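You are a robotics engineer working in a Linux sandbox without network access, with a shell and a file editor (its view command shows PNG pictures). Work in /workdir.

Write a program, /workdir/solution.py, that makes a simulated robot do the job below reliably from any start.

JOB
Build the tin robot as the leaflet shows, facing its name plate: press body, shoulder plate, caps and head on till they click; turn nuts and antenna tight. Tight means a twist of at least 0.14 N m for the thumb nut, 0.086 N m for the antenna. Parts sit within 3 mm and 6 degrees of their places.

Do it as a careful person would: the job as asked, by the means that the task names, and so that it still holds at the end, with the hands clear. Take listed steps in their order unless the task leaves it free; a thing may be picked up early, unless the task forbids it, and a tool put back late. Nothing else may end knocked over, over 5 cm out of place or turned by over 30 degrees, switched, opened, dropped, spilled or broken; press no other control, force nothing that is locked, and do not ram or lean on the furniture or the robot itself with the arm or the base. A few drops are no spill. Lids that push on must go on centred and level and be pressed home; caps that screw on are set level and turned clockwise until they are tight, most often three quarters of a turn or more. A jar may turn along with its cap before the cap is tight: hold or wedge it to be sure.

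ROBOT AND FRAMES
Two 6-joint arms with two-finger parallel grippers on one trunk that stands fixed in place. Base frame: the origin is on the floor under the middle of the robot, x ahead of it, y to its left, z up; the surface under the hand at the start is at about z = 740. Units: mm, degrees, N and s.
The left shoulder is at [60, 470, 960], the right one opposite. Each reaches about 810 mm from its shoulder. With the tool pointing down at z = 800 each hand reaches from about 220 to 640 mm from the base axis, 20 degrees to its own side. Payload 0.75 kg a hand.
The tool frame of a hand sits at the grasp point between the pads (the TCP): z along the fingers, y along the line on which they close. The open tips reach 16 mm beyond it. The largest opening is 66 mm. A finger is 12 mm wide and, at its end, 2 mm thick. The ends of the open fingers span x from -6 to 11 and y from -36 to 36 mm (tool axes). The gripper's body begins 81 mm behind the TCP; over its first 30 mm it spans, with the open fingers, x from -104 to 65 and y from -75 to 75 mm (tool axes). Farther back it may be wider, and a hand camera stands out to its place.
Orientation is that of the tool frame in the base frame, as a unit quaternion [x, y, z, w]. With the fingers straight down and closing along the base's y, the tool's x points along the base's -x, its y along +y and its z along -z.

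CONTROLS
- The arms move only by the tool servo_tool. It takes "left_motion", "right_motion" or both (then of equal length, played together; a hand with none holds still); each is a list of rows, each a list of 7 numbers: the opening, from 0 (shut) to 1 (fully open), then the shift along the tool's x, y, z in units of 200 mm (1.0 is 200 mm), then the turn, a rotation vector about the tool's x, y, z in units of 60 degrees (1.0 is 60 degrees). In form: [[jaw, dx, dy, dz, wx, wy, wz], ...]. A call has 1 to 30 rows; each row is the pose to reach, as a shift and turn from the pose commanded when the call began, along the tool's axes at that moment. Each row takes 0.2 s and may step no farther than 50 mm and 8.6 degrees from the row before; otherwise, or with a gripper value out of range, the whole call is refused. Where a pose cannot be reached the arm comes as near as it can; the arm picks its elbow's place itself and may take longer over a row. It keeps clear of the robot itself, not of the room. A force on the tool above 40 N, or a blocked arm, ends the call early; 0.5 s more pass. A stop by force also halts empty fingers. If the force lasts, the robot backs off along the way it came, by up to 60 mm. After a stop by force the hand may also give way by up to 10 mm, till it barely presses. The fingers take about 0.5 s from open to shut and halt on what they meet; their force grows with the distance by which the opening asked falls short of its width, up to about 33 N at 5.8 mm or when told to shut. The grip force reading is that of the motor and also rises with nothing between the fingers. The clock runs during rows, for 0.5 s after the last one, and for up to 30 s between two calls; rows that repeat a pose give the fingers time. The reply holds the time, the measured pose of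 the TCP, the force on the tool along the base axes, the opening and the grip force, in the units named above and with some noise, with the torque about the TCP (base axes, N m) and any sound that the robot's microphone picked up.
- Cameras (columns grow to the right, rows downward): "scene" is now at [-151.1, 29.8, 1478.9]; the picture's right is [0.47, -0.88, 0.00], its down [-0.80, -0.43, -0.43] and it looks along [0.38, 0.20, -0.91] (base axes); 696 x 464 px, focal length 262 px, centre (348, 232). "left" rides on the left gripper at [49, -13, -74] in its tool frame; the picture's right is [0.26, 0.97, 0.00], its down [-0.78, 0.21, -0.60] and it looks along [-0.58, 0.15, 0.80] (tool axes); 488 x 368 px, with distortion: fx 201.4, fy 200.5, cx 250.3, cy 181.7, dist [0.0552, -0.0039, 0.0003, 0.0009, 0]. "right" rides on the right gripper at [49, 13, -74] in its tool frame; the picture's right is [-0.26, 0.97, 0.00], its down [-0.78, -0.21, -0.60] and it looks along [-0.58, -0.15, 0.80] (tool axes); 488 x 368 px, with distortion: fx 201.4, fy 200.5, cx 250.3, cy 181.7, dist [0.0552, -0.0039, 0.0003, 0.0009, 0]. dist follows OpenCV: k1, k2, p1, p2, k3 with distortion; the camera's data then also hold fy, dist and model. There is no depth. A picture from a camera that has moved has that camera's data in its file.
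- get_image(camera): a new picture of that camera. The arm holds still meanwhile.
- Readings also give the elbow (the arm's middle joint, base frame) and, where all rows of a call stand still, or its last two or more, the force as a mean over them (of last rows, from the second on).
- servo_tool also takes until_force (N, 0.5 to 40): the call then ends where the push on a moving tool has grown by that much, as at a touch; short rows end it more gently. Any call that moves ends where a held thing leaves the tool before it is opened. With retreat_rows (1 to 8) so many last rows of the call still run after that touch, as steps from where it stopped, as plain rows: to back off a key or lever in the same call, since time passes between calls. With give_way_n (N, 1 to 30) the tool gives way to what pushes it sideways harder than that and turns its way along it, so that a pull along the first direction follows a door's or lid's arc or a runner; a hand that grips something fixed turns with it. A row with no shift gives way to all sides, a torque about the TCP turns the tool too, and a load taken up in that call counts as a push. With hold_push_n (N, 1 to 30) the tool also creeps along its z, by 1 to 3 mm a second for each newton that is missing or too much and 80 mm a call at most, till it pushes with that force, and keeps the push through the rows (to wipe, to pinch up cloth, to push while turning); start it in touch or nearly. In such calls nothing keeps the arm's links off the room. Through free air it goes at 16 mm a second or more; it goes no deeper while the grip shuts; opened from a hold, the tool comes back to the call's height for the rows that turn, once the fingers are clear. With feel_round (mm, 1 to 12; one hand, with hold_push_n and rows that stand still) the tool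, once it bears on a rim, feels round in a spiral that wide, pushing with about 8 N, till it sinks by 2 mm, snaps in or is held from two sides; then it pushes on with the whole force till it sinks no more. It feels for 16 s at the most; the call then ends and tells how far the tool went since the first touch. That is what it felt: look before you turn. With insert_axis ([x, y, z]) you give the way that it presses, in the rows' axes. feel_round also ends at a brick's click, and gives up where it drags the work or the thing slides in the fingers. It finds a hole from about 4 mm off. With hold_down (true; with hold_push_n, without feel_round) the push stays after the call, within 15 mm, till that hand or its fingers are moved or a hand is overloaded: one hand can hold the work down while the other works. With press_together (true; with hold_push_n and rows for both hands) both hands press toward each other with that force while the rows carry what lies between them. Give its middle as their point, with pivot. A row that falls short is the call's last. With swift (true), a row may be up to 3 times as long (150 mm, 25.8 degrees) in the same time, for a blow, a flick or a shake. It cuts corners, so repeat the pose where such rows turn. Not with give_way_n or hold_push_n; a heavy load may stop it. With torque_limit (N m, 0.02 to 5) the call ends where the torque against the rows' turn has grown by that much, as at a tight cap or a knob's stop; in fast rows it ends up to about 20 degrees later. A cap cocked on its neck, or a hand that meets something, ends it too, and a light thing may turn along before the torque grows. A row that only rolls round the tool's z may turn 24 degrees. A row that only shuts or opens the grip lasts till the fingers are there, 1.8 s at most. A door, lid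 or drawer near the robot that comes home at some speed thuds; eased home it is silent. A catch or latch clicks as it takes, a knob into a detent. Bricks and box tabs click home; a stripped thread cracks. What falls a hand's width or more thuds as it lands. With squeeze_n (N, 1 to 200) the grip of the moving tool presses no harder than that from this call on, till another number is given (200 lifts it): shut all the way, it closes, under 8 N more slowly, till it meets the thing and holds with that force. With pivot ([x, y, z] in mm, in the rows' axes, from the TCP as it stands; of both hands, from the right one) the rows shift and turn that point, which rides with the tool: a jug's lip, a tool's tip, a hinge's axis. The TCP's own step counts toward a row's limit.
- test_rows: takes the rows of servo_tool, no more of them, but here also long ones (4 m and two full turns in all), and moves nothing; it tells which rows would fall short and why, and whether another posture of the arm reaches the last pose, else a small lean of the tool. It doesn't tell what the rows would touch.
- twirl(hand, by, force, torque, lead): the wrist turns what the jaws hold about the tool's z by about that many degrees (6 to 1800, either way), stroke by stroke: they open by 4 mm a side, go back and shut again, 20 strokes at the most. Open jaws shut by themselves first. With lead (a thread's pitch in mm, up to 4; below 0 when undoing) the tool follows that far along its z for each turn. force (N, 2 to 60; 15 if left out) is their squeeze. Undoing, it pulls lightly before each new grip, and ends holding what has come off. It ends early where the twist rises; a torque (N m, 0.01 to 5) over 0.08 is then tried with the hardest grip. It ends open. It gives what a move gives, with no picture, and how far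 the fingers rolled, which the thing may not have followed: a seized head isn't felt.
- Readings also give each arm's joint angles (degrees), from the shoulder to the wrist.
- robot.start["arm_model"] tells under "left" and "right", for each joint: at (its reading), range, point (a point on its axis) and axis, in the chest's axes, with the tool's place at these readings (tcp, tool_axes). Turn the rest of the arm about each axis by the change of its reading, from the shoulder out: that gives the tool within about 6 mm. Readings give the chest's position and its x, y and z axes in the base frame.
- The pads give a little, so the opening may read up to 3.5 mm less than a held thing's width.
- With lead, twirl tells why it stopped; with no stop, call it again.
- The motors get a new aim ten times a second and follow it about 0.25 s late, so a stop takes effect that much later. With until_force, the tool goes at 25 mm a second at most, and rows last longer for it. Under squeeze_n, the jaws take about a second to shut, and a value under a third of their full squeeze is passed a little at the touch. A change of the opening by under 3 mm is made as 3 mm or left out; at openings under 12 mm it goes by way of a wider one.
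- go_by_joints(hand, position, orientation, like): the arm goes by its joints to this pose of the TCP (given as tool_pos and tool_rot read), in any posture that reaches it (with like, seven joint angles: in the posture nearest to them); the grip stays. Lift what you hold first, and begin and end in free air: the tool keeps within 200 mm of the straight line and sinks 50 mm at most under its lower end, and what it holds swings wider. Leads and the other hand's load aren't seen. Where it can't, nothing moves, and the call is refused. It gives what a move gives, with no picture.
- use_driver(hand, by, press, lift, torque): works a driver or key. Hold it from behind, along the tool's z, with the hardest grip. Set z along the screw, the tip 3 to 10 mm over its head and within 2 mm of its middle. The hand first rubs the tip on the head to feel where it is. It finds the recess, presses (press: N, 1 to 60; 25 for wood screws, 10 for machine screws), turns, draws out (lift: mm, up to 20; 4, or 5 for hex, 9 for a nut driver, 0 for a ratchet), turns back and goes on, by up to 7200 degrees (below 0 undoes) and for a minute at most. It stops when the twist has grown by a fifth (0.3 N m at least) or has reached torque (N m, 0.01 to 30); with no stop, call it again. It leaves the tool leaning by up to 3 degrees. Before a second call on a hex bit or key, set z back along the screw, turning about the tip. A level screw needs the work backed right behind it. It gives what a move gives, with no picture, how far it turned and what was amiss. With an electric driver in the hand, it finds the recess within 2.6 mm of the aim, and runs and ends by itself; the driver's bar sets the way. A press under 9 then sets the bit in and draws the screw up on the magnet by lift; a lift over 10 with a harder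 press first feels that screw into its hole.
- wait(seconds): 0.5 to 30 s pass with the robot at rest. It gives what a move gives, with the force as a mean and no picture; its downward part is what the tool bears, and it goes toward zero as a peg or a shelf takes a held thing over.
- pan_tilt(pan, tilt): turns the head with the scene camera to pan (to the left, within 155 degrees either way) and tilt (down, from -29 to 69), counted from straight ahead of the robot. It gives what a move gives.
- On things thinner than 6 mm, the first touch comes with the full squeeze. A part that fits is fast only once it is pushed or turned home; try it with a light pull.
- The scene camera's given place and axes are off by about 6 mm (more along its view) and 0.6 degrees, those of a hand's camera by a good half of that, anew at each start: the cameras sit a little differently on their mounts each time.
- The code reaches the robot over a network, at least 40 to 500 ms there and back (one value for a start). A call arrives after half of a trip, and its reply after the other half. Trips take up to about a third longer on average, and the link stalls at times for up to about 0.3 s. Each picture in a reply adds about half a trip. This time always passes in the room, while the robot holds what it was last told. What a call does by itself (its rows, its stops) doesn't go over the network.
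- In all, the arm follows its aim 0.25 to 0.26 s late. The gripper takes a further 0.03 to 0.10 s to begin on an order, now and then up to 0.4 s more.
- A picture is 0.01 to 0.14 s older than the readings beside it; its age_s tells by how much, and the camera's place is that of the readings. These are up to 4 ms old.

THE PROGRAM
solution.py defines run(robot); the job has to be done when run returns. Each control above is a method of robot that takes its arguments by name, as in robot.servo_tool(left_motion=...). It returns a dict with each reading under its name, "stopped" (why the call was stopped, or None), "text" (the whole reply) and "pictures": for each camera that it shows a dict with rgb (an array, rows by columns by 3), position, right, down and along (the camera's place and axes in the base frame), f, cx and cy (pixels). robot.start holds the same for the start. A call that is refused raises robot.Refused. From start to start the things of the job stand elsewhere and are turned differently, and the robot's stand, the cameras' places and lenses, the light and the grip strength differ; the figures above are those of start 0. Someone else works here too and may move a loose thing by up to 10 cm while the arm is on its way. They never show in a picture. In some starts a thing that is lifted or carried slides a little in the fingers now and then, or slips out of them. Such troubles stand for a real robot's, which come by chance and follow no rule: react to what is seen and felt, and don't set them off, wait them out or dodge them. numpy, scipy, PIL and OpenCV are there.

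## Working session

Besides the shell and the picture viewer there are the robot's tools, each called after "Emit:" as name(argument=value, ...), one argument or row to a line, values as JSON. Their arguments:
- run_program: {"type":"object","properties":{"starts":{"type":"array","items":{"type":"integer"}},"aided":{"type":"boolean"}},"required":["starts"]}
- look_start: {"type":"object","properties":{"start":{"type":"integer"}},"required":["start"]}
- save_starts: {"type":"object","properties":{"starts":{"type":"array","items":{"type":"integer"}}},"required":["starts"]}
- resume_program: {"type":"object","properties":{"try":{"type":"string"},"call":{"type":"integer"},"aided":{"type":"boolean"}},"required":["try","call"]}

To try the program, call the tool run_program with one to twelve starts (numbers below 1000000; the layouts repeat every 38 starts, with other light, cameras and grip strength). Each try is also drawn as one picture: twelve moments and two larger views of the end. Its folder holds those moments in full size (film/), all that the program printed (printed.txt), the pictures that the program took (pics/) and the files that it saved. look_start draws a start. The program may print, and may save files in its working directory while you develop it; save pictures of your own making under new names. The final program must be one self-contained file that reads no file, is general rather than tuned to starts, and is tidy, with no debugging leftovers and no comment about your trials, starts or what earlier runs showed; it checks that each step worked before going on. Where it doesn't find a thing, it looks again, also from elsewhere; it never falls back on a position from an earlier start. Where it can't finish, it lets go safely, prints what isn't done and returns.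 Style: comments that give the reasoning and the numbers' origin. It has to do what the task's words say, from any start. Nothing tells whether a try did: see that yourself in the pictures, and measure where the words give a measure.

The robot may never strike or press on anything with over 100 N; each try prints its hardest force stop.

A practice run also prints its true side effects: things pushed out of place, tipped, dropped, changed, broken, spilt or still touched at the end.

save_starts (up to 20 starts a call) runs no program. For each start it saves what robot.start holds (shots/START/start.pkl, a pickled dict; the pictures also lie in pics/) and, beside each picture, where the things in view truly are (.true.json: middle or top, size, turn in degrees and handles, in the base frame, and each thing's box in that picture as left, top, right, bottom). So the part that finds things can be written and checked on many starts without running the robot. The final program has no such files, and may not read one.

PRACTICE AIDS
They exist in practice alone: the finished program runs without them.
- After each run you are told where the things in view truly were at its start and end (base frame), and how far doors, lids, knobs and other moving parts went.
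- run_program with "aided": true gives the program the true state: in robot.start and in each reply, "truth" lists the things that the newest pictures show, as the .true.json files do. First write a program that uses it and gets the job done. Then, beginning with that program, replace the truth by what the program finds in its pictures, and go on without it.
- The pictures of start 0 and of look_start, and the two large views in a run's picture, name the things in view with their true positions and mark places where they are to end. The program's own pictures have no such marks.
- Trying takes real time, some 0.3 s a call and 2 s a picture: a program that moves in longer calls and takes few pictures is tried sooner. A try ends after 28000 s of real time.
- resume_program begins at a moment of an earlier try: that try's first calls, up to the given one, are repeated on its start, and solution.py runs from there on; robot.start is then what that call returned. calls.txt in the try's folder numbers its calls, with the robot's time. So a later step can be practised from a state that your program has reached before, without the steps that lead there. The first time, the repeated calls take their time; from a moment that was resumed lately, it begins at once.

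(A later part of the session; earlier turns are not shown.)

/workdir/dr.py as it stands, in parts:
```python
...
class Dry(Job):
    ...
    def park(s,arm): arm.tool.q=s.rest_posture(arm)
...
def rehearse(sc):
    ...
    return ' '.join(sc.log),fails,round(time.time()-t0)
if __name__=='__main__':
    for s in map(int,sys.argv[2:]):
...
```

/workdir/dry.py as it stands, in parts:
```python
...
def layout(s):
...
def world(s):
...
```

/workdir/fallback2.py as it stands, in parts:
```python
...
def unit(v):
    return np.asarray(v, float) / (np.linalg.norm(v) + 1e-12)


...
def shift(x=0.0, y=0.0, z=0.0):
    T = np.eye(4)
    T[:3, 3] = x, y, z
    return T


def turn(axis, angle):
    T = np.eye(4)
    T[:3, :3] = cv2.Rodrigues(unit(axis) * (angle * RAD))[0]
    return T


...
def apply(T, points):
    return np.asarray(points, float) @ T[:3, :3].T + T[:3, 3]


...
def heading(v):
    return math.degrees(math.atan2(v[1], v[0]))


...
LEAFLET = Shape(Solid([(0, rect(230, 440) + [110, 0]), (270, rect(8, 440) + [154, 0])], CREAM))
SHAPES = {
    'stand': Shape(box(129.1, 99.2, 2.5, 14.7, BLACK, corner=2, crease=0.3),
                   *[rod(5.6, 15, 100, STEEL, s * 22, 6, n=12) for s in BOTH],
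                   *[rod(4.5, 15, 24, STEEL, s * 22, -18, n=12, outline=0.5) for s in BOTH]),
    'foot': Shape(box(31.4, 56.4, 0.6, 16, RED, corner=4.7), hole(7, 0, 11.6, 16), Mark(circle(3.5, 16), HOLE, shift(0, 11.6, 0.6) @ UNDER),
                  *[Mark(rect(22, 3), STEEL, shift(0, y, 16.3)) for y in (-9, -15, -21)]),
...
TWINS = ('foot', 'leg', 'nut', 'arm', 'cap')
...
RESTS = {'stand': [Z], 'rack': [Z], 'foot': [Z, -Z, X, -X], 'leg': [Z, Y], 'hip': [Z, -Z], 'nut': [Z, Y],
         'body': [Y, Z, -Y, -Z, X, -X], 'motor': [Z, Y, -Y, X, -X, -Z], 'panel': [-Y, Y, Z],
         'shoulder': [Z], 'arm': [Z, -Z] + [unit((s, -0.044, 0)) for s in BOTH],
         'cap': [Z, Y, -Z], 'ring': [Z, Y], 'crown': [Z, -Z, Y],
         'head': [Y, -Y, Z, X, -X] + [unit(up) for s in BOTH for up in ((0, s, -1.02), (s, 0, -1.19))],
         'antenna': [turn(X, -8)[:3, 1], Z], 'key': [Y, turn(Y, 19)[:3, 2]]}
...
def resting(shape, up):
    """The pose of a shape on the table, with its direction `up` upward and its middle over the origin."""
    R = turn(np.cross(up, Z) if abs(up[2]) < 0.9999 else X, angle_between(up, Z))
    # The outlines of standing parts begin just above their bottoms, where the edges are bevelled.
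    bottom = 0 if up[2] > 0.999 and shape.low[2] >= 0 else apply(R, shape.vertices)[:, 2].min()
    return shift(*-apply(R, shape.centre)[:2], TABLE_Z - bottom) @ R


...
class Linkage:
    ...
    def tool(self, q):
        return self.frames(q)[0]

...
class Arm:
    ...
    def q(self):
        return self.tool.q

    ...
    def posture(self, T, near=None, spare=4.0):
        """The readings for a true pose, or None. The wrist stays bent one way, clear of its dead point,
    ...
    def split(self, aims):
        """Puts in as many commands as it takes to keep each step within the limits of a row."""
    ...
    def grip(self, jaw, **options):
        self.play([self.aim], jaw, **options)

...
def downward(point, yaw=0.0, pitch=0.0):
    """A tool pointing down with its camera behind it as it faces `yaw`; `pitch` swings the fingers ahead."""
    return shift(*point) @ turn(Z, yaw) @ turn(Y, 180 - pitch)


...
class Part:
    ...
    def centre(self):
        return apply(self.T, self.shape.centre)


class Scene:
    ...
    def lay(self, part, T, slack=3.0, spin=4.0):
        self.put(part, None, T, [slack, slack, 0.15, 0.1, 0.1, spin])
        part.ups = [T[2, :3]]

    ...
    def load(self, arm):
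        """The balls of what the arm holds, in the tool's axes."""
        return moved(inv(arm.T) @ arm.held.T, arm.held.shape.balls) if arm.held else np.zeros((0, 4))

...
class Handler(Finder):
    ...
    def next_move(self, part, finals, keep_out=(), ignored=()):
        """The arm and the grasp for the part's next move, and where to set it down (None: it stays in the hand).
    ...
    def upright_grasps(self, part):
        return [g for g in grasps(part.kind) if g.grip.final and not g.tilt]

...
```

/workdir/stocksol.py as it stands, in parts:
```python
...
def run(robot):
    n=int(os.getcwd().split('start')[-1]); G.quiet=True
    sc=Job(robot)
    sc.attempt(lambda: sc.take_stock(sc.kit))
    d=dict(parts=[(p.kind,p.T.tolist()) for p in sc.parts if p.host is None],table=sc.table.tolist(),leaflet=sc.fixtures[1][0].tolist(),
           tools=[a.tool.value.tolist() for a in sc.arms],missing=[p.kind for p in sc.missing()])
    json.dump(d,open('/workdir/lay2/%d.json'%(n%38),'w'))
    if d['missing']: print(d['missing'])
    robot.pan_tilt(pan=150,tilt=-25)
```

Emit:
run_program(
  starts=[4218,4219,4220,4221,4222,4223,4224,4225,4226,4227,4228,4229],
  aided=true,
)

```text
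start 4218: the program ran to its end; ended at 86 s after 47 calls; force stops 0; side effects: none; picture: runs/077_start4218/film.png
truly, at the start (base frame, mm): robot stand middle [496.0, 127.0, 790.0], turned 49.0 degrees; robot foot middle [300.0, 320.0, 748.0], turned -51.0 degrees; robot leg middle [343.0, 3.0, 763.0], turned -14.0 degrees; robot foot middle [555.0, 260.0, 748.0], turned -166.0 degrees; robot leg middle [471.0, 261.0, 763.0], turned 135.0 degrees; hip plate middle [373.0, 565.0, 745.0], turned 111.0 degrees; spring motor middle [377.0, 466.0, 757.0], turned 111.0 degrees; chest panel middle [578.0, 450.0, 761.0], turned -87.0 degrees; winding key middle [582.0, 376.0, 763.0], turned -87.0 degrees; robot arm middle [412.0, -134.0, 748.0], turned 71.0 degrees; robot arm middle [283.0, -153.0, 748.0], turned 163.0 degrees; neck ring middle [313.0, -52.0, 745.0], turned -49.0 degrees; crown disc middle [562.0, -119.0, 745.0], turned 82.0 degrees; thumb nut middle [575.0, 559.0, 747.0], turned -66.0 degrees; thumb nut middle [535.0, 606.0, 747.0], turned 100.0 degrees; robot body middle [456.0, 381.0, 768.0], turned 177.0 degrees
truly, at the end (base frame, mm): robot stand middle [496.0, 127.0, 790.0], turned 49.0 degrees; robot foot middle [300.0, 320.0, 748.0], turned -51.0 degrees; robot foot middle [555.0, 260.0, 748.0], turned -166.0 degrees; robot leg middle [471.0, 261.0, 763.0], turned 135.0 degrees; hip plate middle [373.0, 565.0, 745.0], turned 111.0 degrees; spring motor middle [377.0, 466.0, 757.0], turned 111.0 degrees; chest panel middle [578.0, 450.0, 761.0], turned -87.0 degrees; winding key middle [582.0, 376.0, 763.0], turned -87.0 degrees; robot arm middle [412.0, -134.0, 748.0], turned 71.0 degrees; robot arm middle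 [283.0, -153.0, 748.0], turned 163.0 degrees; crown disc middle [562.0, -119.0, 745.0], turned 82.0 degrees; robot body middle [456.0, 381.0, 768.0], turned 177.0 degrees; shoulder plate middle [337.0, 145.0, 758.0], turned 123.0 degrees; shoulder cap middle [494.0, -181.0, 747.0], turned -151.0 degrees; shoulder cap middle [579.0, -67.0, 747.0], turned 140.0 degrees; robot head middle [390.0, 264.0, 761.0], turned 160.0 degrees

start 4219: the program ran to its end; ended at 116 s after 57 calls; force stops 0; side effects: none; picture: runs/077_start4219/film.png
truly, at the start (base frame, mm): robot stand middle [489.0, 116.0, 790.0], turned -177.0 degrees; robot foot middle [393.0, 305.0, 748.0], turned -141.0 degrees; robot leg middle [586.0, 477.0, 763.0], turned -105.0 degrees; robot foot middle [474.0, 220.0, 748.0], turned 0.0 degrees; robot leg middle [605.0, 87.0, 763.0], turned 138.0 degrees; hip plate middle [367.0, 602.0, 745.0], turned 95.0 degrees; spring motor middle [568.0, 559.0, 757.0], turned -65.0 degrees; chest panel middle [642.0, 342.0, 761.0], turned -81.0 degrees; winding key middle [654.0, 269.0, 763.0], turned -81.0 degrees; robot arm middle [515.0, -204.0, 748.0], turned 7.0 degrees; robot arm middle [432.0, -275.0, 748.0], turned -129.0 degrees; neck ring middle [302.0, 112.0, 745.0], turned -15.0 degrees; crown disc middle [695.0, -225.0, 745.0], turned -131.0 degrees; thumb nut middle [359.0, 518.0, 747.0], turned 39.0 degrees; thumb nut middle [635.0, 161.0, 747.0], turned 78.0 degrees; robot body middle [392.0, 399.0, 768.0], turned 173.0 degrees
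truly, at the end (base frame, mm): robot stand middle [489.0, 116.0, 790.0], turned -177.0 degrees; robot foot middle [393.0, 305.0, 748.0], turned -141.0 degrees; robot leg middle [586.0, 477.0, 763.0], turned -105.0 degrees; robot foot middle [474.0, 220.0, 748.0], turned 0.0 degrees; robot leg middle [605.0, 87.0, 763.0], turned 138.0 degrees; hip plate middle [367.0, 602.0, 745.0], turned 95.0 degrees; spring motor middle [568.0, 559.0, 757.0], turned -65.0 degrees; chest panel middle [642.0, 342.0, 761.0], turned -81.0 degrees; winding key middle [654.0, 269.0, 763.0], turned -81.0 degrees; robot arm middle [515.0, -204.0, 748.0], turned 7.0 degrees; robot arm middle [432.0, -275.0, 748.0], turned -129.0 degrees; neck ring middle [302.0, 112.0, 745.0], turned -15.0 degrees; crown disc middle [695.0, -225.0, 745.0], turned -131.0 degrees; thumb nut middle [359.0, 518.0, 747.0], turned 39.0 degrees; thumb nut middle [635.0, 161.0, 747.0], turned 78.0 degrees; robot body middle [392.0, 399.0, 768.0], turned 173.0 degrees

start 4220: the program ran to its end; ended at 147 s after 79 calls; force stops 0; side effects: none; picture: runs/077_start4220/film.png
truly, at the start (base frame, mm): robot stand middle [475.0, 29.0, 790.0], turned -95.0 degrees; robot foot middle [521.0, 264.0, 748.0], turned -156.0 degrees; robot leg middle [671.0, 47.0, 763.0], turned -9.0 degrees; robot foot middle [592.0, 347.0, 748.0], turned -48.0 degrees; robot leg middle [516.0, 180.0, 763.0], turned -92.0 degrees; hip plate middle [430.0, 351.0, 745.0], turned -161.0 degrees; spring motor middle [699.0, 303.0, 757.0], turned 168.0 degrees; chest panel middle [604.0, 251.0, 761.0], turned -82.0 degrees; winding key middle [615.0, 177.0, 763.0], turned -82.0 degrees; robot arm middle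 [568.0, -372.0, 748.0], turned 58.0 degrees; robot arm middle [396.0, -356.0, 748.0], turned -167.0 degrees; neck ring middle [363.0, 76.0, 745.0], turned -170.0 degrees; crown disc middle [485.0, -180.0, 745.0], turned -145.0 degrees; thumb nut middle [605.0, -55.0, 747.0], turned -95.0 degrees; thumb nut middle [333.0, 11.0, 747.0], turned -154.0 degrees; robot body middle [598.0, 529.0, 768.0], turned 73.0 degrees
truly, at the end (base frame, mm): robot stand middle [475.0, 29.0, 790.0], turned -95.0 degrees; robot leg middle [671.0, 47.0, 763.0], turned -9.0 degrees; robot leg middle [516.0, 180.0, 763.0], turned -92.0 degrees; hip plate middle [430.0, 351.0, 745.0], turned -161.0 degrees; spring motor middle [699.0, 303.0, 757.0], turned 168.0 degrees; chest panel middle [604.0, 251.0, 761.0], turned -82.0 degrees; winding key middle [615.0, 177.0, 763.0], turned -82.0 degrees; robot arm middle [568.0, -372.0, 748.0], turned 58.0 degrees; robot arm middle [396.0, -356.0, 748.0], turned -167.0 degrees; neck ring middle [363.0, 76.0, 745.0], turned -170.0 degrees; crown disc middle [485.0, -180.0, 745.0], turned -145.0 degrees; thumb nut middle [605.0, -55.0, 747.0], turned -95.0 degrees; thumb nut middle [333.0, 11.0, 747.0], turned -154.0 degrees; shoulder plate middle [361.0, -194.0, 758.0], turned 26.0 degrees; robot head middle [483.0, -94.0, 761.0], turned -65.0 degrees; slotted parts holder middle [610.0, 211.0, 753.0], turned -82.0 degrees

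start 4221: the program ran to its end; ended at 92 s after 46 calls; force stops 0; side effects: none; picture: runs/077_start4221/film.png
truly, at the start (base frame, mm): robot stand middle [559.0, 45.0, 790.0], turned -39.0 degrees; robot foot middle [455.0, -97.0, 748.0], turned 44.0 degrees; robot leg middle [441.0, 78.0, 763.0], turned 130.0 degrees; robot foot middle [338.0, 103.0, 748.0], turned 16.0 degrees; robot leg middle [421.0, 24.0, 763.0], turned 74.0 degrees; hip plate middle [340.0, 282.0, 745.0], turned 147.0 degrees; spring motor middle [444.0, 322.0, 757.0], turned 92.0 degrees; chest panel middle [596.0, 330.0, 761.0], turned -71.0 degrees; winding key middle [620.0, 260.0, 763.0], turned -71.0 degrees; robot arm middle [432.0, -406.0, 748.0], turned 162.0 degrees; robot arm middle [354.0, -269.0, 748.0], turned 71.0 degrees; neck ring middle [615.0, -71.0, 745.0], turned 76.0 degrees; crown disc middle [593.0, -230.0, 745.0], turned -167.0 degrees; thumb nut middle [478.0, 447.0, 747.0], turned 61.0 degrees; thumb nut middle [485.0, 395.0, 747.0], turned 124.0 degrees; robot body middle [470.0, 216.0, 768.0], turned -51.0 degrees
truly, at the end (base frame, mm): robot stand middle [559.0, 45.0, 790.0], turned -39.0 degrees; robot foot middle [455.0, -97.0, 748.0], turned 44.0 degrees; robot leg middle [441.0, 78.0, 763.0], turned 130.0 degrees; robot foot middle [338.0, 103.0, 748.0], turned 16.0 degrees; robot leg middle [421.0, 24.0, 763.0], turned 74.0 degrees; hip plate middle [340.0, 282.0, 745.0], turned 147.0 degrees; spring motor middle [444.0, 322.0, 757.0], turned 92.0 degrees; chest panel middle [596.0, 330.0, 761.0], turned -71.0 degrees; winding key middle [620.0, 260.0, 763.0], turned -71.0 degrees; robot arm middle [432.0,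 -406.0, 748.0], turned 162.0 degrees; robot arm middle [354.0, -269.0, 748.0], turned 71.0 degrees; neck ring middle [615.0, -71.0, 745.0], turned 76.0 degrees; crown disc middle [593.0, -230.0, 745.0], turned -167.0 degrees; robot body middle [470.0, 216.0, 768.0], turned -51.0 degrees; shoulder plate middle [347.0, -96.0, 758.0], turned -117.0 degrees; shoulder cap middle [510.0, -194.0, 747.0], turned 56.0 degrees

start 4222: the program ran to its end; ended at 106 s after 53 calls; force stops 0; side effects: none; picture: runs/077_start4222/film.png
truly, at the start (base frame, mm): robot stand middle [473.0, 48.0, 790.0], turned 89.0 degrees; robot foot middle [610.0, 535.0, 748.0], turned 17.0 degrees; robot leg middle [460.0, 176.0, 763.0], turned -55.0 degrees; robot foot middle [472.0, 274.0, 748.0], turned 100.0 degrees; robot leg middle [596.0, 176.0, 763.0], turned -75.0 degrees; hip plate middle [346.0, 111.0, 745.0], turned -47.0 degrees; spring motor middle [315.0, 293.0, 757.0], turned 157.0 degrees; chest panel middle [631.0, 401.0, 761.0], turned -84.0 degrees; winding key middle [639.0, 328.0, 763.0], turned -84.0 degrees; robot arm middle [423.0, -224.0, 748.0], turned -83.0 degrees; robot arm middle [579.0, 4.0, 748.0], turned -1.0 degrees; neck ring middle [418.0, -162.0, 745.0], turned -12.0 degrees; crown disc middle [647.0, 157.0, 745.0], turned -103.0 degrees; thumb nut middle [406.0, 301.0, 747.0], turned 54.0 degrees; thumb nut middle [534.0, 212.0, 747.0], turned -36.0 degrees; robot body middle [441.0, 504.0, 768.0], turned 105.0 degrees
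truly, at the end (base frame, mm): robot stand middle [473.0, 48.0, 790.0], turned 89.0 degrees; robot foot middle [610.0, 535.0, 748.0], turned 17.0 degrees; robot leg middle [460.0, 176.0, 763.0], turned -55.0 degrees; robot foot middle [472.0, 274.0, 748.0], turned 100.0 degrees; robot leg middle [596.0, 176.0, 763.0], turned -75.0 degrees; hip plate middle [346.0, 111.0, 745.0], turned -47.0 degrees; spring motor middle [315.0, 293.0, 757.0], turned 157.0 degrees; chest panel middle [631.0, 401.0, 761.0], turned -84.0 degrees; robot arm middle [423.0, -224.0, 748.0], turned -83.0 degrees; robot arm middle [579.0, 4.0, 748.0], turned -1.0 degrees; neck ring middle [418.0, -162.0, 745.0], turned -12.0 degrees; crown disc middle [647.0, 157.0, 745.0], turned -103.0 degrees; thumb nut middle [406.0, 301.0, 747.0], turned 54.0 degrees; thumb nut middle [534.0, 212.0, 747.0], turned -36.0 degrees; robot body middle [441.0, 504.0, 768.0], turned 105.0 degrees; shoulder plate middle [329.0, -38.0, 758.0], turned 65.0 degrees

start 4223: the program ran to its end; ended at 85 s after 51 calls; force stops 0; side effects: none; picture: runs/077_start4223/film.png
truly, at the start (base frame, mm): robot stand middle [554.0, -3.0, 790.0], turned -87.0 degrees; robot foot middle [449.0, 143.0, 748.0], turned 31.0 degrees; robot leg middle [277.0, 373.0, 763.0], turned -76.0 degrees; robot foot middle [281.0, 33.0, 748.0], turned -23.0 degrees; robot leg middle [399.0, 252.0, 763.0], turned 23.0 degrees; hip plate middle [561.0, 499.0, 745.0], turned 175.0 degrees; spring motor middle [324.0, 527.0, 757.0], turned -101.0 degrees; chest panel middle [534.0, 355.0, 761.0], turned -57.0 degrees; winding key middle [574.0, 293.0, 763.0], turned -57.0 degrees; robot arm middle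 [478.0, -164.0, 748.0], turned 76.0 degrees; robot arm middle [537.0, -374.0, 748.0], turned 86.0 degrees; neck ring middle [301.0, 146.0, 745.0], turned -54.0 degrees; crown disc middle [459.0, -34.0, 745.0], turned 108.0 degrees; thumb nut middle [326.0, 251.0, 747.0], turned -15.0 degrees; thumb nut middle [454.0, 254.0, 747.0], turned 131.0 degrees; robot body middle [397.0, 374.0, 768.0], turned -154.0 degrees
truly, at the end (base frame, mm): robot stand middle [554.0, -3.0, 790.0], turned -87.0 degrees; robot foot middle [449.0, 143.0, 748.0], turned 31.0 degrees; robot leg middle [277.0, 373.0, 763.0], turned -76.0 degrees; robot foot middle [281.0, 33.0, 748.0], turned -23.0 degrees; robot leg middle [399.0, 252.0, 763.0], turned 23.0 degrees; hip plate middle [561.0, 499.0, 745.0], turned 175.0 degrees; spring motor middle [324.0, 527.0, 757.0], turned -101.0 degrees; chest panel middle [534.0, 355.0, 761.0], turned -57.0 degrees; winding key middle [574.0, 293.0, 763.0], turned -57.0 degrees; robot arm middle [478.0, -164.0, 748.0], turned 76.0 degrees; robot arm middle [537.0, -374.0, 748.0], turned 86.0 degrees; neck ring middle [301.0, 146.0, 745.0], turned -54.0 degrees; crown disc middle [459.0, -34.0, 745.0], turned 108.0 degrees; thumb nut middle [326.0, 251.0, 747.0], turned -15.0 degrees; thumb nut middle [454.0, 254.0, 747.0], turned 131.0 degrees; robot body middle [397.0, 374.0, 768.0], turned -154.0 degrees

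start 4224: the program ran to its end; ended at 101 s after 54 calls; force stops 0; side effects: none; picture: runs/077_start4224/film.png
truly, at the start (base frame, mm): robot stand middle [497.0, 39.0, 790.0], turned -14.0 degrees; robot foot middle [288.0, 76.0, 748.0], turned -140.0 degrees; robot leg middle [481.0, -138.0, 763.0], turned 105.0 degrees; robot foot middle [400.0, 242.0, 748.0], turned -11.0 degrees; robot leg middle [545.0, 145.0, 763.0], turned 8.0 degrees; hip plate middle [317.0, 176.0, 745.0], turned -2.0 degrees; spring motor middle [354.0, 379.0, 757.0], turned 75.0 degrees; chest panel middle [506.0, 322.0, 761.0], turned -91.0 degrees; winding key middle [505.0, 248.0, 763.0], turned -91.0 degrees; robot arm middle [445.0, -400.0, 748.0], turned 38.0 degrees; robot arm middle [306.0, -426.0, 748.0], turned 85.0 degrees; neck ring middle [280.0, -259.0, 745.0], turned -38.0 degrees; crown disc middle [334.0, -250.0, 745.0], turned -85.0 degrees; thumb nut middle [359.0, 317.0, 747.0], turned 159.0 degrees; thumb nut middle [285.0, -80.0, 747.0], turned -19.0 degrees; robot body middle [686.0, 312.0, 768.0], turned 159.0 degrees
truly, at the end (base frame, mm): robot stand middle [497.0, 39.0, 790.0], turned -14.0 degrees; robot foot middle [288.0, 76.0, 748.0], turned -140.0 degrees; robot leg middle [481.0, -138.0, 763.0], turned 105.0 degrees; robot leg middle [545.0, 145.0, 763.0], turned 8.0 degrees; hip plate middle [317.0, 176.0, 745.0], turned -2.0 degrees; spring motor middle [354.0, 379.0, 757.0], turned 75.0 degrees; winding key middle [505.0, 248.0, 763.0], turned -91.0 degrees; robot arm middle [445.0, -400.0, 748.0], turned 38.0 degrees; robot arm middle [306.0, -426.0, 748.0], turned 85.0 degrees; crown disc middle [334.0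, -250.0, 745.0], turned -85.0 degrees; thumb nut middle [359.0, 317.0, 747.0], turned 159.0 degrees; thumb nut middle [285.0, -80.0, 747.0], turned -19.0 degrees; robot body middle [686.0, 312.0, 768.0], turned 159.0 degrees; shoulder plate middle [347.0, -167.0, 758.0], turned -174.0 degrees; shoulder cap middle [331.0, -44.0, 747.0], turned 13.0 degrees; robot head middle [493.0, -217.0, 761.0], turned 85.0 degrees

start 4225: the program ran to its end; ended at 101 s after 52 calls; force stops 0; side effects: none; picture: runs/077_start4225/film.png
truly, at the start (base frame, mm): robot stand middle [494.0, 29.0, 790.0], turned -95.0 degrees; robot foot middle [645.0, 115.0, 748.0], turned -168.0 degrees; robot leg middle [591.0, 557.0, 763.0], turned 84.0 degrees; robot foot middle [475.0, 275.0, 748.0], turned 143.0 degrees; robot leg middle [306.0, 232.0, 763.0], turned -13.0 degrees; hip plate middle [377.0, 465.0, 745.0], turned 167.0 degrees; spring motor middle [415.0, 152.0, 757.0], turned 80.0 degrees; chest panel middle [646.0, 368.0, 761.0], turned -97.0 degrees; winding key middle [638.0, 295.0, 763.0], turned -97.0 degrees; robot arm middle [618.0, -103.0, 748.0], turned 89.0 degrees; robot arm middle [539.0, -406.0, 748.0], turned 145.0 degrees; neck ring middle [332.0, 22.0, 745.0], turned 103.0 degrees; crown disc middle [499.0, -123.0, 745.0], turned -106.0 degrees; thumb nut middle [625.0, 37.0, 747.0], turned 141.0 degrees; thumb nut middle [502.0, 147.0, 747.0], turned 96.0 degrees; robot body middle [510.0, 410.0, 768.0], turned 3.0 degrees
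truly, at the end (base frame, mm): robot stand middle [494.0, 29.0, 790.0], turned -95.0 degrees; robot foot middle [645.0, 115.0, 748.0], turned -168.0 degrees; robot leg middle [591.0, 557.0, 763.0], turned 84.0 degrees; robot foot middle [475.0, 275.0, 748.0], turned 143.0 degrees; robot leg middle [306.0, 232.0, 763.0], turned -13.0 degrees; hip plate middle [377.0, 465.0, 745.0], turned 167.0 degrees; spring motor middle [415.0, 152.0, 757.0], turned 80.0 degrees; chest panel middle [646.0, 368.0, 761.0], turned -97.0 degrees; winding key middle [638.0, 295.0, 763.0], turned -97.0 degrees; robot arm middle [618.0, -103.0, 748.0], turned 89.0 degrees; robot arm middle [539.0, -406.0, 748.0], turned 145.0 degrees; neck ring middle [332.0, 22.0, 745.0], turned 103.0 degrees; crown disc middle [499.0, -123.0, 745.0], turned -106.0 degrees; thumb nut middle [625.0, 37.0, 747.0], turned 141.0 degrees; thumb nut middle [502.0, 147.0, 747.0], turned 96.0 degrees; robot body middle [510.0, 410.0, 768.0], turned 3.0 degrees

start 4226: the program ran to its end; ended at 103 s after 60 calls; force stops 0; side effects: none; picture: runs/077_start4226/film.png
truly, at the start (base frame, mm): robot stand middle [440.0, 47.0, 790.0], turned -178.0 degrees; robot foot middle [280.0, 247.0, 748.0], turned 2.0 degrees; robot leg middle [675.0, 343.0, 763.0], turned -72.0 degrees; robot foot middle [303.0, 498.0, 748.0], turned -178.0 degrees; robot leg middle [492.0, 156.0, 763.0], turned -93.0 degrees; hip plate middle [442.0, 355.0, 745.0], turned -169.0 degrees; spring motor middle [363.0, 233.0, 757.0], turned -15.0 degrees; chest panel middle [546.0, 376.0, 761.0], turned -93.0 degrees; winding key middle [543.0, 302.0, 763.0], turned -93.0 degrees; robot arm middle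 [426.0, -418.0, 748.0], turned -87.0 degrees; robot arm middle [344.0, -331.0, 748.0], turned 44.0 degrees; neck ring middle [306.0, 98.0, 745.0], turned -3.0 degrees; crown disc middle [418.0, -113.0, 745.0], turned -37.0 degrees; thumb nut middle [725.0, 387.0, 747.0], turned -173.0 degrees; thumb nut middle [598.0, 20.0, 747.0], turned 55.0 degrees; robot body middle [514.0, 499.0, 768.0], turned 151.0 degrees
truly, at the end (base frame, mm): robot stand middle [440.0, 47.0, 790.0], turned -178.0 degrees; robot foot middle [280.0, 247.0, 748.0], turned 2.0 degrees; robot leg middle [675.0, 343.0, 763.0], turned -72.0 degrees; robot foot middle [303.0, 498.0, 748.0], turned -178.0 degrees; robot leg middle [492.0, 156.0, 763.0], turned -93.0 degrees; hip plate middle [442.0, 355.0, 745.0], turned -169.0 degrees; spring motor middle [363.0, 233.0, 757.0], turned -15.0 degrees; chest panel middle [546.0, 376.0, 761.0], turned -93.0 degrees; winding key middle [543.0, 302.0, 763.0], turned -93.0 degrees; robot arm middle [426.0, -418.0, 748.0], turned -87.0 degrees; robot arm middle [344.0, -331.0, 748.0], turned 44.0 degrees; neck ring middle [306.0, 98.0, 745.0], turned -3.0 degrees; crown disc middle [418.0, -113.0, 745.0], turned -37.0 degrees; thumb nut middle [725.0, 387.0, 747.0], turned -173.0 degrees; thumb nut middle [598.0, 20.0, 747.0], turned 55.0 degrees; robot body middle [514.0, 499.0, 768.0], turned 151.0 degrees

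start 4227: the program ran to its end; ended at 73 s after 42 calls; force stops 0; side effects: none; picture: runs/077_start4227/film.png
truly, at the start (base frame, mm): robot stand middle [424.0, 59.0, 790.0], turned -26.0 degrees; robot foot middle [448.0, -127.0, 748.0], turned -110.0 degrees; robot leg middle [475.0, 169.0, 763.0], turned 157.0 degrees; robot foot middle [273.0, 198.0, 748.0], turned -159.0 degrees; robot leg middle [420.0, 204.0, 763.0], turned -11.0 degrees; hip plate middle [386.0, 477.0, 745.0], turned 142.0 degrees; spring motor middle [617.0, 343.0, 757.0], turned 35.0 degrees; chest panel middle [548.0, 307.0, 761.0], turned -88.0 degrees; winding key middle [550.0, 233.0, 763.0], turned -88.0 degrees; robot arm middle [431.0, -278.0, 748.0], turned 126.0 degrees; robot arm middle [281.0, -265.0, 748.0], turned -134.0 degrees; neck ring middle [295.0, -419.0, 745.0], turned -125.0 degrees; crown disc middle [514.0, -333.0, 745.0], turned 144.0 degrees; thumb nut middle [597.0, -129.0, 747.0], turned 155.0 degrees; thumb nut middle [482.0, 429.0, 747.0], turned 103.0 degrees; robot body middle [436.0, 315.0, 768.0], turned 24.0 degrees
truly, at the end (base frame, mm): robot stand middle [424.0, 59.0, 790.0], turned -26.0 degrees; robot foot middle [448.0, -127.0, 748.0], turned -110.0 degrees; robot leg middle [475.0, 169.0, 763.0], turned 157.0 degrees; robot foot middle [273.0, 198.0, 748.0], turned -159.0 degrees; robot leg middle [420.0, 204.0, 763.0], turned -11.0 degrees; hip plate middle [386.0, 477.0, 745.0], turned 142.0 degrees; spring motor middle [617.0, 343.0, 757.0], turned 35.0 degrees; chest panel middle [548.0, 307.0, 761.0], turned -88.0 degrees; winding key middle [550.0, 233.0, 763.0], turned -88.0 degrees; robot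 arm middle [431.0, -278.0, 748.0], turned 126.0 degrees; robot arm middle [281.0, -265.0, 748.0], turned -134.0 degrees; neck ring middle [295.0, -419.0, 745.0], turned -125.0 degrees; thumb nut middle [482.0, 429.0, 747.0], turned 103.0 degrees; robot body middle [436.0, 315.0, 768.0], turned 24.0 degrees; shoulder plate middle [317.0, -138.0, 758.0], turned -122.0 degrees; shoulder cap middle [471.0, -184.0, 747.0], turned 8.0 degrees

start 4228: the program ran to its end; ended at 95 s after 59 calls; force stops 0; side effects: none; picture: runs/077_start4228/film.png
truly, at the start (base frame, mm): robot stand middle [459.0, -52.0, 790.0], turned -91.0 degrees; robot foot middle [268.0, -74.0, 748.0], turned -170.0 degrees; robot leg middle [341.0, -223.0, 763.0], turned -147.0 degrees; robot foot middle [341.0, -29.0, 748.0], turned -137.0 degrees; robot leg middle [278.0, 341.0, 763.0], turned -67.0 degrees; hip plate middle [372.0, 140.0, 745.0], turned 125.0 degrees; spring motor middle [326.0, 414.0, 757.0], turned -7.0 degrees; chest panel middle [575.0, 269.0, 761.0], turned -97.0 degrees; winding key middle [566.0, 196.0, 763.0], turned -97.0 degrees; robot arm middle [567.0, -251.0, 748.0], turned -105.0 degrees; robot arm middle [425.0, -550.0, 748.0], turned -52.0 degrees; neck ring middle [498.0, 112.0, 745.0], turned -174.0 degrees; crown disc middle [571.0, -170.0, 745.0], turned -11.0 degrees; thumb nut middle [639.0, 374.0, 747.0], turned -89.0 degrees; thumb nut middle [342.0, 272.0, 747.0], turned 68.0 degrees; robot body middle [444.0, 275.0, 768.0], turned -140.0 degrees
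truly, at the end (base frame, mm): robot stand middle [459.0, -52.0, 790.0], turned -91.0 degrees; robot leg middle [341.0, -223.0, 763.0], turned -147.0 degrees; robot leg middle [278.0, 341.0, 763.0], turned -67.0 degrees; hip plate middle [372.0, 140.0, 745.0], turned 125.0 degrees; spring motor middle [326.0, 414.0, 757.0], turned -7.0 degrees; chest panel middle [575.0, 269.0, 761.0], turned -97.0 degrees; robot arm middle [567.0, -251.0, 748.0], turned -105.0 degrees; robot arm middle [425.0, -550.0, 748.0], turned -52.0 degrees; neck ring middle [498.0, 112.0, 745.0], turned -174.0 degrees; thumb nut middle [639.0, 374.0, 747.0], turned -89.0 degrees; thumb nut middle [342.0, 272.0, 747.0], turned 68.0 degrees; robot body middle [444.0, 275.0, 768.0], turned -140.0 degrees; shoulder plate middle [439.0, -406.0, 758.0], turned -175.0 degrees; shoulder cap middle [353.0, -271.0, 747.0], turned -33.0 degrees; shoulder cap middle [331.0, -166.0, 747.0], turned -81.0 degrees; antenna middle [391.0, -327.0, 747.0], turned 160.0 degrees

start 4229: the program ran to its end; ended at 90 s after 50 calls; force stops 0; side effects: none; picture: runs/077_start4229/film.png
truly, at the start (base frame, mm): robot stand middle [514.0, 200.0, 790.0], turned -90.0 degrees; robot foot middle [384.0, 297.0, 748.0], turned 74.0 degrees; robot leg middle [411.0, 233.0, 763.0], turned 122.0 degrees; robot foot middle [355.0, 452.0, 748.0], turned 134.0 degrees; robot leg middle [309.0, 303.0, 763.0], turned -78.0 degrees; hip plate middle [475.0, 398.0, 745.0], turned -58.0 degrees; spring motor middle [602.0, 591.0, 757.0], turned 166.0 degrees; chest panel middle [591.0, 460.0, 761.0], turned -75.0 degrees; winding key middle [610.0, 389.0, 763.0], turned -75.0 degrees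; robot arm middle [448.0, -81.0, 748.0], turned -54.0 degrees; robot arm middle [325.0, -236.0, 748.0], turned 12.0 degrees; neck ring middle [551.0, -39.0, 745.0], turned -140.0 degrees; crown disc middle [435.0, -249.0, 745.0], turned 138.0 degrees; thumb nut middle [626.0, 251.0, 747.0], turned -170.0 degrees; thumb nut middle [638.0, 187.0, 747.0], turned -12.0 degrees; robot body middle [474.0, 602.0, 768.0], turned -135.0 degrees
truly, at the end (base frame, mm): robot foot middle [384.0, 297.0, 748.0], turned 74.0 degrees; robot leg middle [411.0, 233.0, 763.0], turned 122.0 degrees; robot foot middle [355.0, 452.0, 748.0], turned 134.0 degrees; robot leg middle [309.0, 303.0, 763.0], turned -78.0 degrees; hip plate middle [475.0, 398.0, 745.0], turned -58.0 degrees; spring motor middle [602.0, 591.0, 757.0], turned 166.0 degrees; chest panel middle [591.0, 460.0, 761.0], turned -75.0 degrees; winding key middle [610.0, 389.0, 763.0], turned -75.0 degrees; robot arm middle [448.0, -81.0, 748.0], turned -54.0 degrees; robot arm middle [325.0, -236.0, 748.0], turned 12.0 degrees; crown disc middle [435.0, -249.0, 745.0], turned 138.0 degrees; robot body middle [474.0, 602.0, 768.0], turned -135.0 degrees; shoulder plate middle [342.0, 60.0, 758.0], turned 63.0 degrees; shoulder cap middle [562.0, -136.0, 747.0], turned 12.0 degrees; shoulder cap middle [630.0, -215.0, 747.0], turned -93.0 degrees; slotted parts holder middle [601.0, 421.0, 753.0], turned -75.0 degrees
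```

```bash
cd /workdir && cp final.py solution.py; ls lay2 | tr '\n' ' '; ls runs/06[123]_start4*/out.txt | wc -l; grep -h "  found\|^[0-9]* leaflet" runs/061_start4198/out.txt | head -30 | cut -c1-120
```

```text
0.json 1.json 10.json 11.json 2.json 3.json 4.json 5.json 6.json 7.json 8.json 9.json 28
8   found foot [392.75 388.79 748.45] [-0. -0.  1.] -155.41
8   found hip [537.29 427.34 745.5 ] [ 0. -0.  1.] 35.70
8   found nut [401.1  252.52 747.2 ] [0. 0. 1.] 2.82
8   found leg [451.99 373.33 763.25] [-0.  0.  1.] -1.95
10   found rack [601.58 257.5  753.31] [ 0. -0.  1.] -89.93
10   found nut [524.12 286.51 747.2 ] [ 0. -0.  1.] 1.22
12   found leg [454.69 231.06 763.25] [-0.  0.  1.] -0.06
14   found foot [340.32 164.22 748.45] [0. 0. 1.] 13.98
14   found motor [437.65  71.   757.1 ] [-0. -0.  1.] 95.83
16   found stand [562.85  67.02 791.25] [-0.  0.  1.] -82.82
19   found ring [ 607.61 -181.38  745.4 ] [0. 0. 1.] -4.15
21   found head [ 591.88 -109.06  760.78] [0. 1. 0.] 44.37
23   found shoulder [ 360.61 -120.27  757.69] [-0. -0.  1.] 88.76
23   found body [466.23 -95.87 767.99] [ 0.  1. -0.] -32.03
23   found arm [ 516.21 -238.09  747.9 ] [ 0. -0.  1.] 67.74
23   found cap [ 414.15 -313.5   747.84] [ 0. -0.  1.] 0.75
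25   found antenna [ 719.72 -225.79  747.28] [-0.    0.99 -0.14] 7.64
27   found arm [ 513.01 -239.48  747.9 ] [-0.  0.  1.] 68.00
27   found crown [ 606.55 -347.77  745.  ] [0. 0. 1.] -0.90
27   found cap [ 552.07 -456.35  747.84] [0. 0. 1.] -2.92
29   found arm [ 398.53 -396.25  747.9 ] [-0.  0.  1.] 170.51
29 leaflet [650.73  61.61]
```

```bash
cd /workdir && cat > pert.py <<'EOF'
from dr import *
import re
def logged(s):
    f=glob.glob('/workdir/runs/06[123]_start%d/out.txt'%(4180+s))[-1]; parts=[]; leaf=None
    for l in open(f):
        m=re.match(r'\d+\s+found (\w+) \[(.*?)\] \[(.*?)\] (\S+)',l)
        if m:
            k=m[1]; c=np.array(m[2].split(),float); up=np.array(m[3].split(),float)
            up=max(RESTS[k],key=lambda u:u@up); R=resting(SHAPES[k],up); R=turn(Z,float(m[4])-heading(R[:3,0]))@R
            T=shift(*(c-apply(R,SHAPES[k].centre))[:2])@R
            parts=[(a,U) for a,U in parts if np.linalg.norm(apply(U,SHAPES[a].centre)-c)>25 and (a!=k or k in TWINS)]+[(k,T)]
        m=re.match(r'\d+ leaflet \[(.*?)\]',l)
        if m: leaf=shift(*map(float,m[1].split()),740)
    return parts,leaf
TOOLS=[json.load(open(f))['tools'] for f in sorted(glob.glob('lay2/*.json'))]
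def make(s,mode):
    rng=np.random.default_rng(s*100+mode); sc=world(s); d=dict(layout(s))
    if os.path.exists('lay2/%d.json'%s):
        j=json.load(open('lay2/%d.json'%s)); parts=[(k,np.array(T)) for k,T in j['parts']]; leaf=np.array(j['leaflet']); sc.table=np.array(j['table'])
    else: parts,leaf=logged(s)
    sc.fixtures[1:]=[(shift(*rng.normal(0,4,2))@leaf,LEAFLET)]
    for k,T in parts:
        same=[p for p in sc.kit if p.kind==k]
        if any(p.guess and np.linalg.norm(p.centre-apply(T,SHAPES[k].centre))<30 for p in same): continue
        for p in same:
            if not p.guess: sc.lay(p,T); break
    for p in sc.kit:
        if p.host is None and p.guess:
            c=p.centre; near=min((c-a.linkage.shoulder for a in sc.arms),key=np.linalg.norm)*[1,1,0]
            if p.kind=='rack': near=(c-sc.left.linkage.shoulder)*[1,1,0]
            if mode in(1,2): v,a=8*unit(near),(5 if mode==1 else -5)*(0.4 if p.kind=='rack' else 1)
            elif mode==0: v,a=np.zeros(3),0
            else: v,a=rng.normal(0,4,3)*[1,1,0],rng.normal(0,1.5 if p.kind=='rack' else 4)
            sc.lay(p,shift(*(c+v))@turn(Z,a)@shift(*-c)@p.T)
    for a,v in zip(sc.arms,TOOLS[rng.integers(len(TOOLS))]): a.tool.value=np.array(v)
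    sc.__class__=Dry; sc.log=[]
    for a in sc.arms: sc.park(a); a.opening=66
    return sc
Dry.shove=lambda s,*a: s.log.append('SHOVE')
if __name__=='__main__':
    for mode in map(int,sys.argv[1].split(',')):
        for s in map(int,sys.argv[2:]):
            try: print(s,mode,*rehearse(make(s,mode)),flush=True)
            except Exception as e: import traceback; print(s,mode,'EXC',traceback.format_exc()[-300:].replace('\n',' '),flush=True)
EOF
export OMP_NUM_THREADS=1 OPENBLAS_NUM_THREADS=1; (timeout 570 python pert.py 1 $(seq 0 37) > p1.txt &  timeout 570 python pert.py 2 $(seq 0 37) > p2.txt; wait); wc -l p1.txt p2.txt; cat p1.txt p2.txt | grep -v " \[\] [0-9]*$" | cut -c1-260; grep -h "?\|NOROUTE" p1.txt | cut -c1-150
```

```text
  35 p1.txt
  33 p2.txt
  68 total
2 1 rinl hear DRAG SHOVE | ?leg nutr bodl bodl motl shor armr armr capr capr heal cror antrs-30 antr ['SETUP no hand can get at the leg'] 9
7 1 fool nutl motl DRAG SHOVE | fools15 nutl bodl shol armr armr capr capr ?head cror antr antr ['SETUP no hand can get at the head'] 9
12 1 fool hipl shol DRAG SHOVE | fool legl nutl bodl armr ?arm capr capr rinr hear antr antr ['SETUP no hand can get at the arm'] 9
13 1 EXC else: parts,leaf=logged(s)                      ~~~~~~^^^   File "/workdir/pert.py", line 4, in logged     f=glob.glob('/workdir/runs/06[123]_start%d/out.txt'%(4180+s))[-1]; parts=[]; leaf=None       ~~~~~~~~~~~~~~~~~~~~~~~~~~~~~~~~~~~~~~~~~~~~~~~~~~~
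15 1 EXC else: parts,leaf=logged(s)                      ~~~~~~^^^   File "/workdir/pert.py", line 4, in logged     f=glob.glob('/workdir/runs/06[123]_start%d/out.txt'%(4180+s))[-1]; parts=[]; leaf=None       ~~~~~~~~~~~~~~~~~~~~~~~~~~~~~~~~~~~~~~~~~~~~~~~~~~~
18 1 fool legl nutl motl DRAG DRAG SHOVE | bodr shor armr armr capr capr rinr hear hear cror ?antenna ['SETUP no hand can get at the antenna'] 10
21 1 EXC else: parts,leaf=logged(s)                      ~~~~~~^^^   File "/workdir/pert.py", line 4, in logged     f=glob.glob('/workdir/runs/06[123]_start%d/out.txt'%(4180+s))[-1]; parts=[]; leaf=None       ~~~~~~~~~~~~~~~~~~~~~~~~~~~~~~~~~~~~~~~~~~~~~~~~~~~
24 1 nutl motl crol DRAG SHOVE | fool legr nutl bodl bodl shor armr armr capr capr rinr hear ?antenna ['SETUP no hand can get at the antenna'] 14
34 1 EXC else: parts,leaf=logged(s)                      ~~~~~~^^^   File "/workdir/pert.py", line 4, in logged     f=glob.glob('/workdir/runs/06[123]_start%d/out.txt'%(4180+s))[-1]; parts=[]; leaf=None       ~~~~~~~~~~~~~~~~~~~~~~~~~~~~~~~~~~~~~~~~~~~~~~~~~~~
7 2 fool nutl motl DRAG SHOVE | fools-15 nutl bodl shol armr armr capr capr ?head cror antr antr ['SETUP no hand can get at the head'] 13
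13 2 EXC else: parts,leaf=logged(s)                      ~~~~~~^^^   File "/workdir/pert.py", line 4, in logged     f=glob.glob('/workdir/runs/06[123]_start%d/out.txt'%(4180+s))[-1]; parts=[]; leaf=None       ~~~~~~~~~~~~~~~~~~~~~~~~~~~~~~~~~~~~~~~~~~~~~~~~~~~
15 2 EXC else: parts,leaf=logged(s)                      ~~~~~~^^^   File "/workdir/pert.py", line 4, in logged     f=glob.glob('/workdir/runs/06[123]_start%d/out.txt'%(4180+s))[-1]; parts=[]; leaf=None       ~~~~~~~~~~~~~~~~~~~~~~~~~~~~~~~~~~~~~~~~~~~~~~~~~~~
21 2 EXC else: parts,leaf=logged(s)                      ~~~~~~^^^   File "/workdir/pert.py", line 4, in logged     f=glob.glob('/workdir/runs/06[123]_start%d/out.txt'%(4180+s))[-1]; parts=[]; leaf=None       ~~~~~~~~~~~~~~~~~~~~~~~~~~~~~~~~~~~~~~~~~~~~~~~~~~~
24 2 nutl motl crol DRAG SHOVE | fool legr nutl bodl bodl shor armr armr capr capr rinr hear ?antenna ['SETUP no hand can get at the antenna'] 15
2 1 rinl hear DRAG SHOVE | ?leg nutr bodl bodl motl shor armr armr capr capr heal cror antrs-30 antr ['SETUP no hand can get at the leg'] 9
7 1 fool nutl motl DRAG SHOVE | fools15 nutl bodl shol armr armr capr capr ?head cror antr antr ['SETUP no hand can get at the head'] 9
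12 1 fool hipl shol DRAG SHOVE | fool legl nutl bodl armr ?arm capr capr rinr hear antr antr ['SETUP no hand can get at the arm'] 9
18 1 fool legl nutl motl DRAG DRAG SHOVE | bodr shor armr armr capr capr rinr hear hear cror ?antenna ['SETUP no hand can get at the antenna'] 10
24 1 nutl motl crol DRAG SHOVE | fool legr nutl bodl bodl shor armr armr capr capr rinr hear ?antenna ['SETUP no hand can get at the antenna'] 14
28 1 fool bodl DRAG | fool legl nutl nutl shor armr armr capr capr rinr heals15 heal NOROUTE cror antr antr [] 14
```

```bash
cd /workdir && cat > t3.py <<'EOF'
from pert import *
def reach(sc,arm,lean,spare,h=6):
    best=0
    for r in range(600,860,2):
        for half in (0,180):
            T=downward(arm.linkage.shoulder*[1,1,0]+[r,0,740+h],half,lean if half==0 else -lean)@shift(0,0,-16.2)
            if T[0,2]<0: T=downward(arm.linkage.shoulder*[1,1,0]+[r,0,740+h],half,-lean if half==0 else lean)@shift(0,0,-16.2)
            if arm.posture(T,None,spare) is not None: best=r
    return best
sc=make(2,0); a=sc.left; print(a.linkage.hand,a.linkage.upper,a.linkage.fore,a.linkage.kink,a.linkage.limits.tolist())
for lean in (0,20,40,50,55,60): print(lean,[reach(sc,a,lean,sp,h) for h in (6,36) for sp in (4,2,.5)])
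for s,k in ((2,'leg'),(7,'head'),(12,'arm'),(24,'antenna'),(18,'antenna')):
    sc=make(s,0)
    for p in sc.parts:
        if p.kind==k:
            m=sc.next_move(p,sc.upright_grasps(p))
            print(s,k,p.centre.round(),'up',p.T[2,:3].round(1),'x',round(heading(p.T[:3,0])),[(round(np.linalg.norm((p.centre-a.linkage.shoulder)[:2])),round(heading(p.centre-a.linkage.shoulder))) for a in sc.arms],m and (m[0].side,m[1].grip.centre,m[1].spin,m[1].tilt,m[1].slew),'leaflet',sc.fixtures[1][0][:2,3].round(),
              [(q.kind,q.centre[:2].round().tolist()) for q in sc.parts if q is not p and np.linalg.norm(q.centre-p.centre)<130])
EOF
python t3.py; grep -n "def hand_balls" -B3 -A22 src/*.py | cut -d- -f3- | cut -c1-170
```

```text
199.7502941174305 305.9043804851444 299.9100198392845 11.227879638573128 [[-175.0, 175.0], [-104.0, 70.0], [2.0, 178.0], [-175.0, 175.0], [-105.0, 126.0], [-175.0, 175.0]]
0 [0, 0, 0, 0, 0, 0]
20 [662, 664, 664, 668, 668, 670]
40 [716, 718, 720, 726, 728, 728]
50 [732, 734, 736, 744, 746, 748]
55 [0, 0, 740, 750, 752, 754]
60 [0, 0, 0, 0, 0, 756]
2 leg [671.  47. 763.] up [0. 0. 1.] x -9 [(743, -35), (800, 40)] ('left', array([ 0.,  0., 41.]), 75, -55, 0) leaflet [733.  16.] [('nut', [605.0, -55.0])]
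2 leg [516. 180. 763.] up [0. 0. 1.] x -92 [(540, -32), (794, 55)] ('left', array([ 0.,  0., 36.]), 150, 0, 0) leaflet [733.  16.] [('foot', [521.0, 264.0]), ('key', [615.0, 178.0]), ('panel', [604.0, 251.0]), ('rack', [610.0, 212.0])]
7 head [644. -24. 761.] up [-0.  1.  0.] x 18 [(765, -40), (735, 37)] ('right', array([ 0. , 11. , 18.5]), 180, -140, 15) leaflet [740.  18.] [('nut', [625.0, 37.0]), ('arm', [618.0, -103.0])]
12 arm [611. -18. 748.] up [0. 0. 1.] x -166 [(736, -42), (713, 39)] ('right', array([0. , 0. , 8.5]), 0, -40, -45) leaflet [689. 220.] [('leg', [603.0, 69.0]), ('cap', [591.0, -122.0])]
12 arm [ 681. -219.  748.] up [0. 0. 1.] x 136 [(928, -48), (670, 22)] ('right', array([0. , 0. , 8.5]), 0, -20, 0) leaflet [689. 220.] [('cap', [599.0, -215.0]), ('antenna', [574.0, -168.0])]
24 antenna [621.  42. 747.] up [ 0.   1.  -0.1] x 4 [(706, -37), (760, 42)] ('left', array([0. , 0. , 8.5]), 0, -130, 45) leaflet [ 620. -152.] [('foot', [526.0, 82.0]), ('nut', [537.0, 16.0])]
18 antenna [ 720. -226.  747.] up [ 0.   1.  -0.1] x 8 [(959, -47), (703, 20)] ('right', array([0. , 0. , 8.5]), 180, 45, -45) leaflet [650.  56.] [('ring', [603.0, -193.0])]
                         (0, 0, -138, 42), (0, 0, -178, 42)], float)


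src/e_arm.py:34:def hand_balls(opening):
    finger = FINGER_BALLS + [0, opening / 2, 0, 0]
    return np.r_[finger, finger * [1, -1, 1, 1], PALM_BALLS]


def moved(T, balls):
    return np.c_[apply(T, balls[:, :3]), balls[:, 3]]


class Arm:
    ROW_SHIFT, ROW_TURN = 48.0, 8.2     # Just under what servo_tool allows a row.
    FULL, GIRTH = 66.0, 45.0            # The largest opening, and the radius of the arm's links.
    # Degrees that each joint gives for 1 N m, from the torque that is read against the joints' lag.
    GIVE = np.array([0.17, 0.135, 0.14, 0.7, 0.7, 4.0])

    def __init__(self, robot, side, belief):
        self.robot, self.side, self.belief = robot, side, belief
        self.linkage = Linkage(robot.start, side)
        self.tool = belief.add(TrueTool(self.linkage), TrueTool.SPREAD)
        self.take(robot.start)
        self.picture = Picture(robot.start['pictures'][side])
        self.told_mount = inv(self.linkage.tool(self.q)) @ self.picture.read
        self.mount = belief.add(Guess(self.told_mount), [2.5, 2.5, 4, 0.3, 0.3, 0.3])
```

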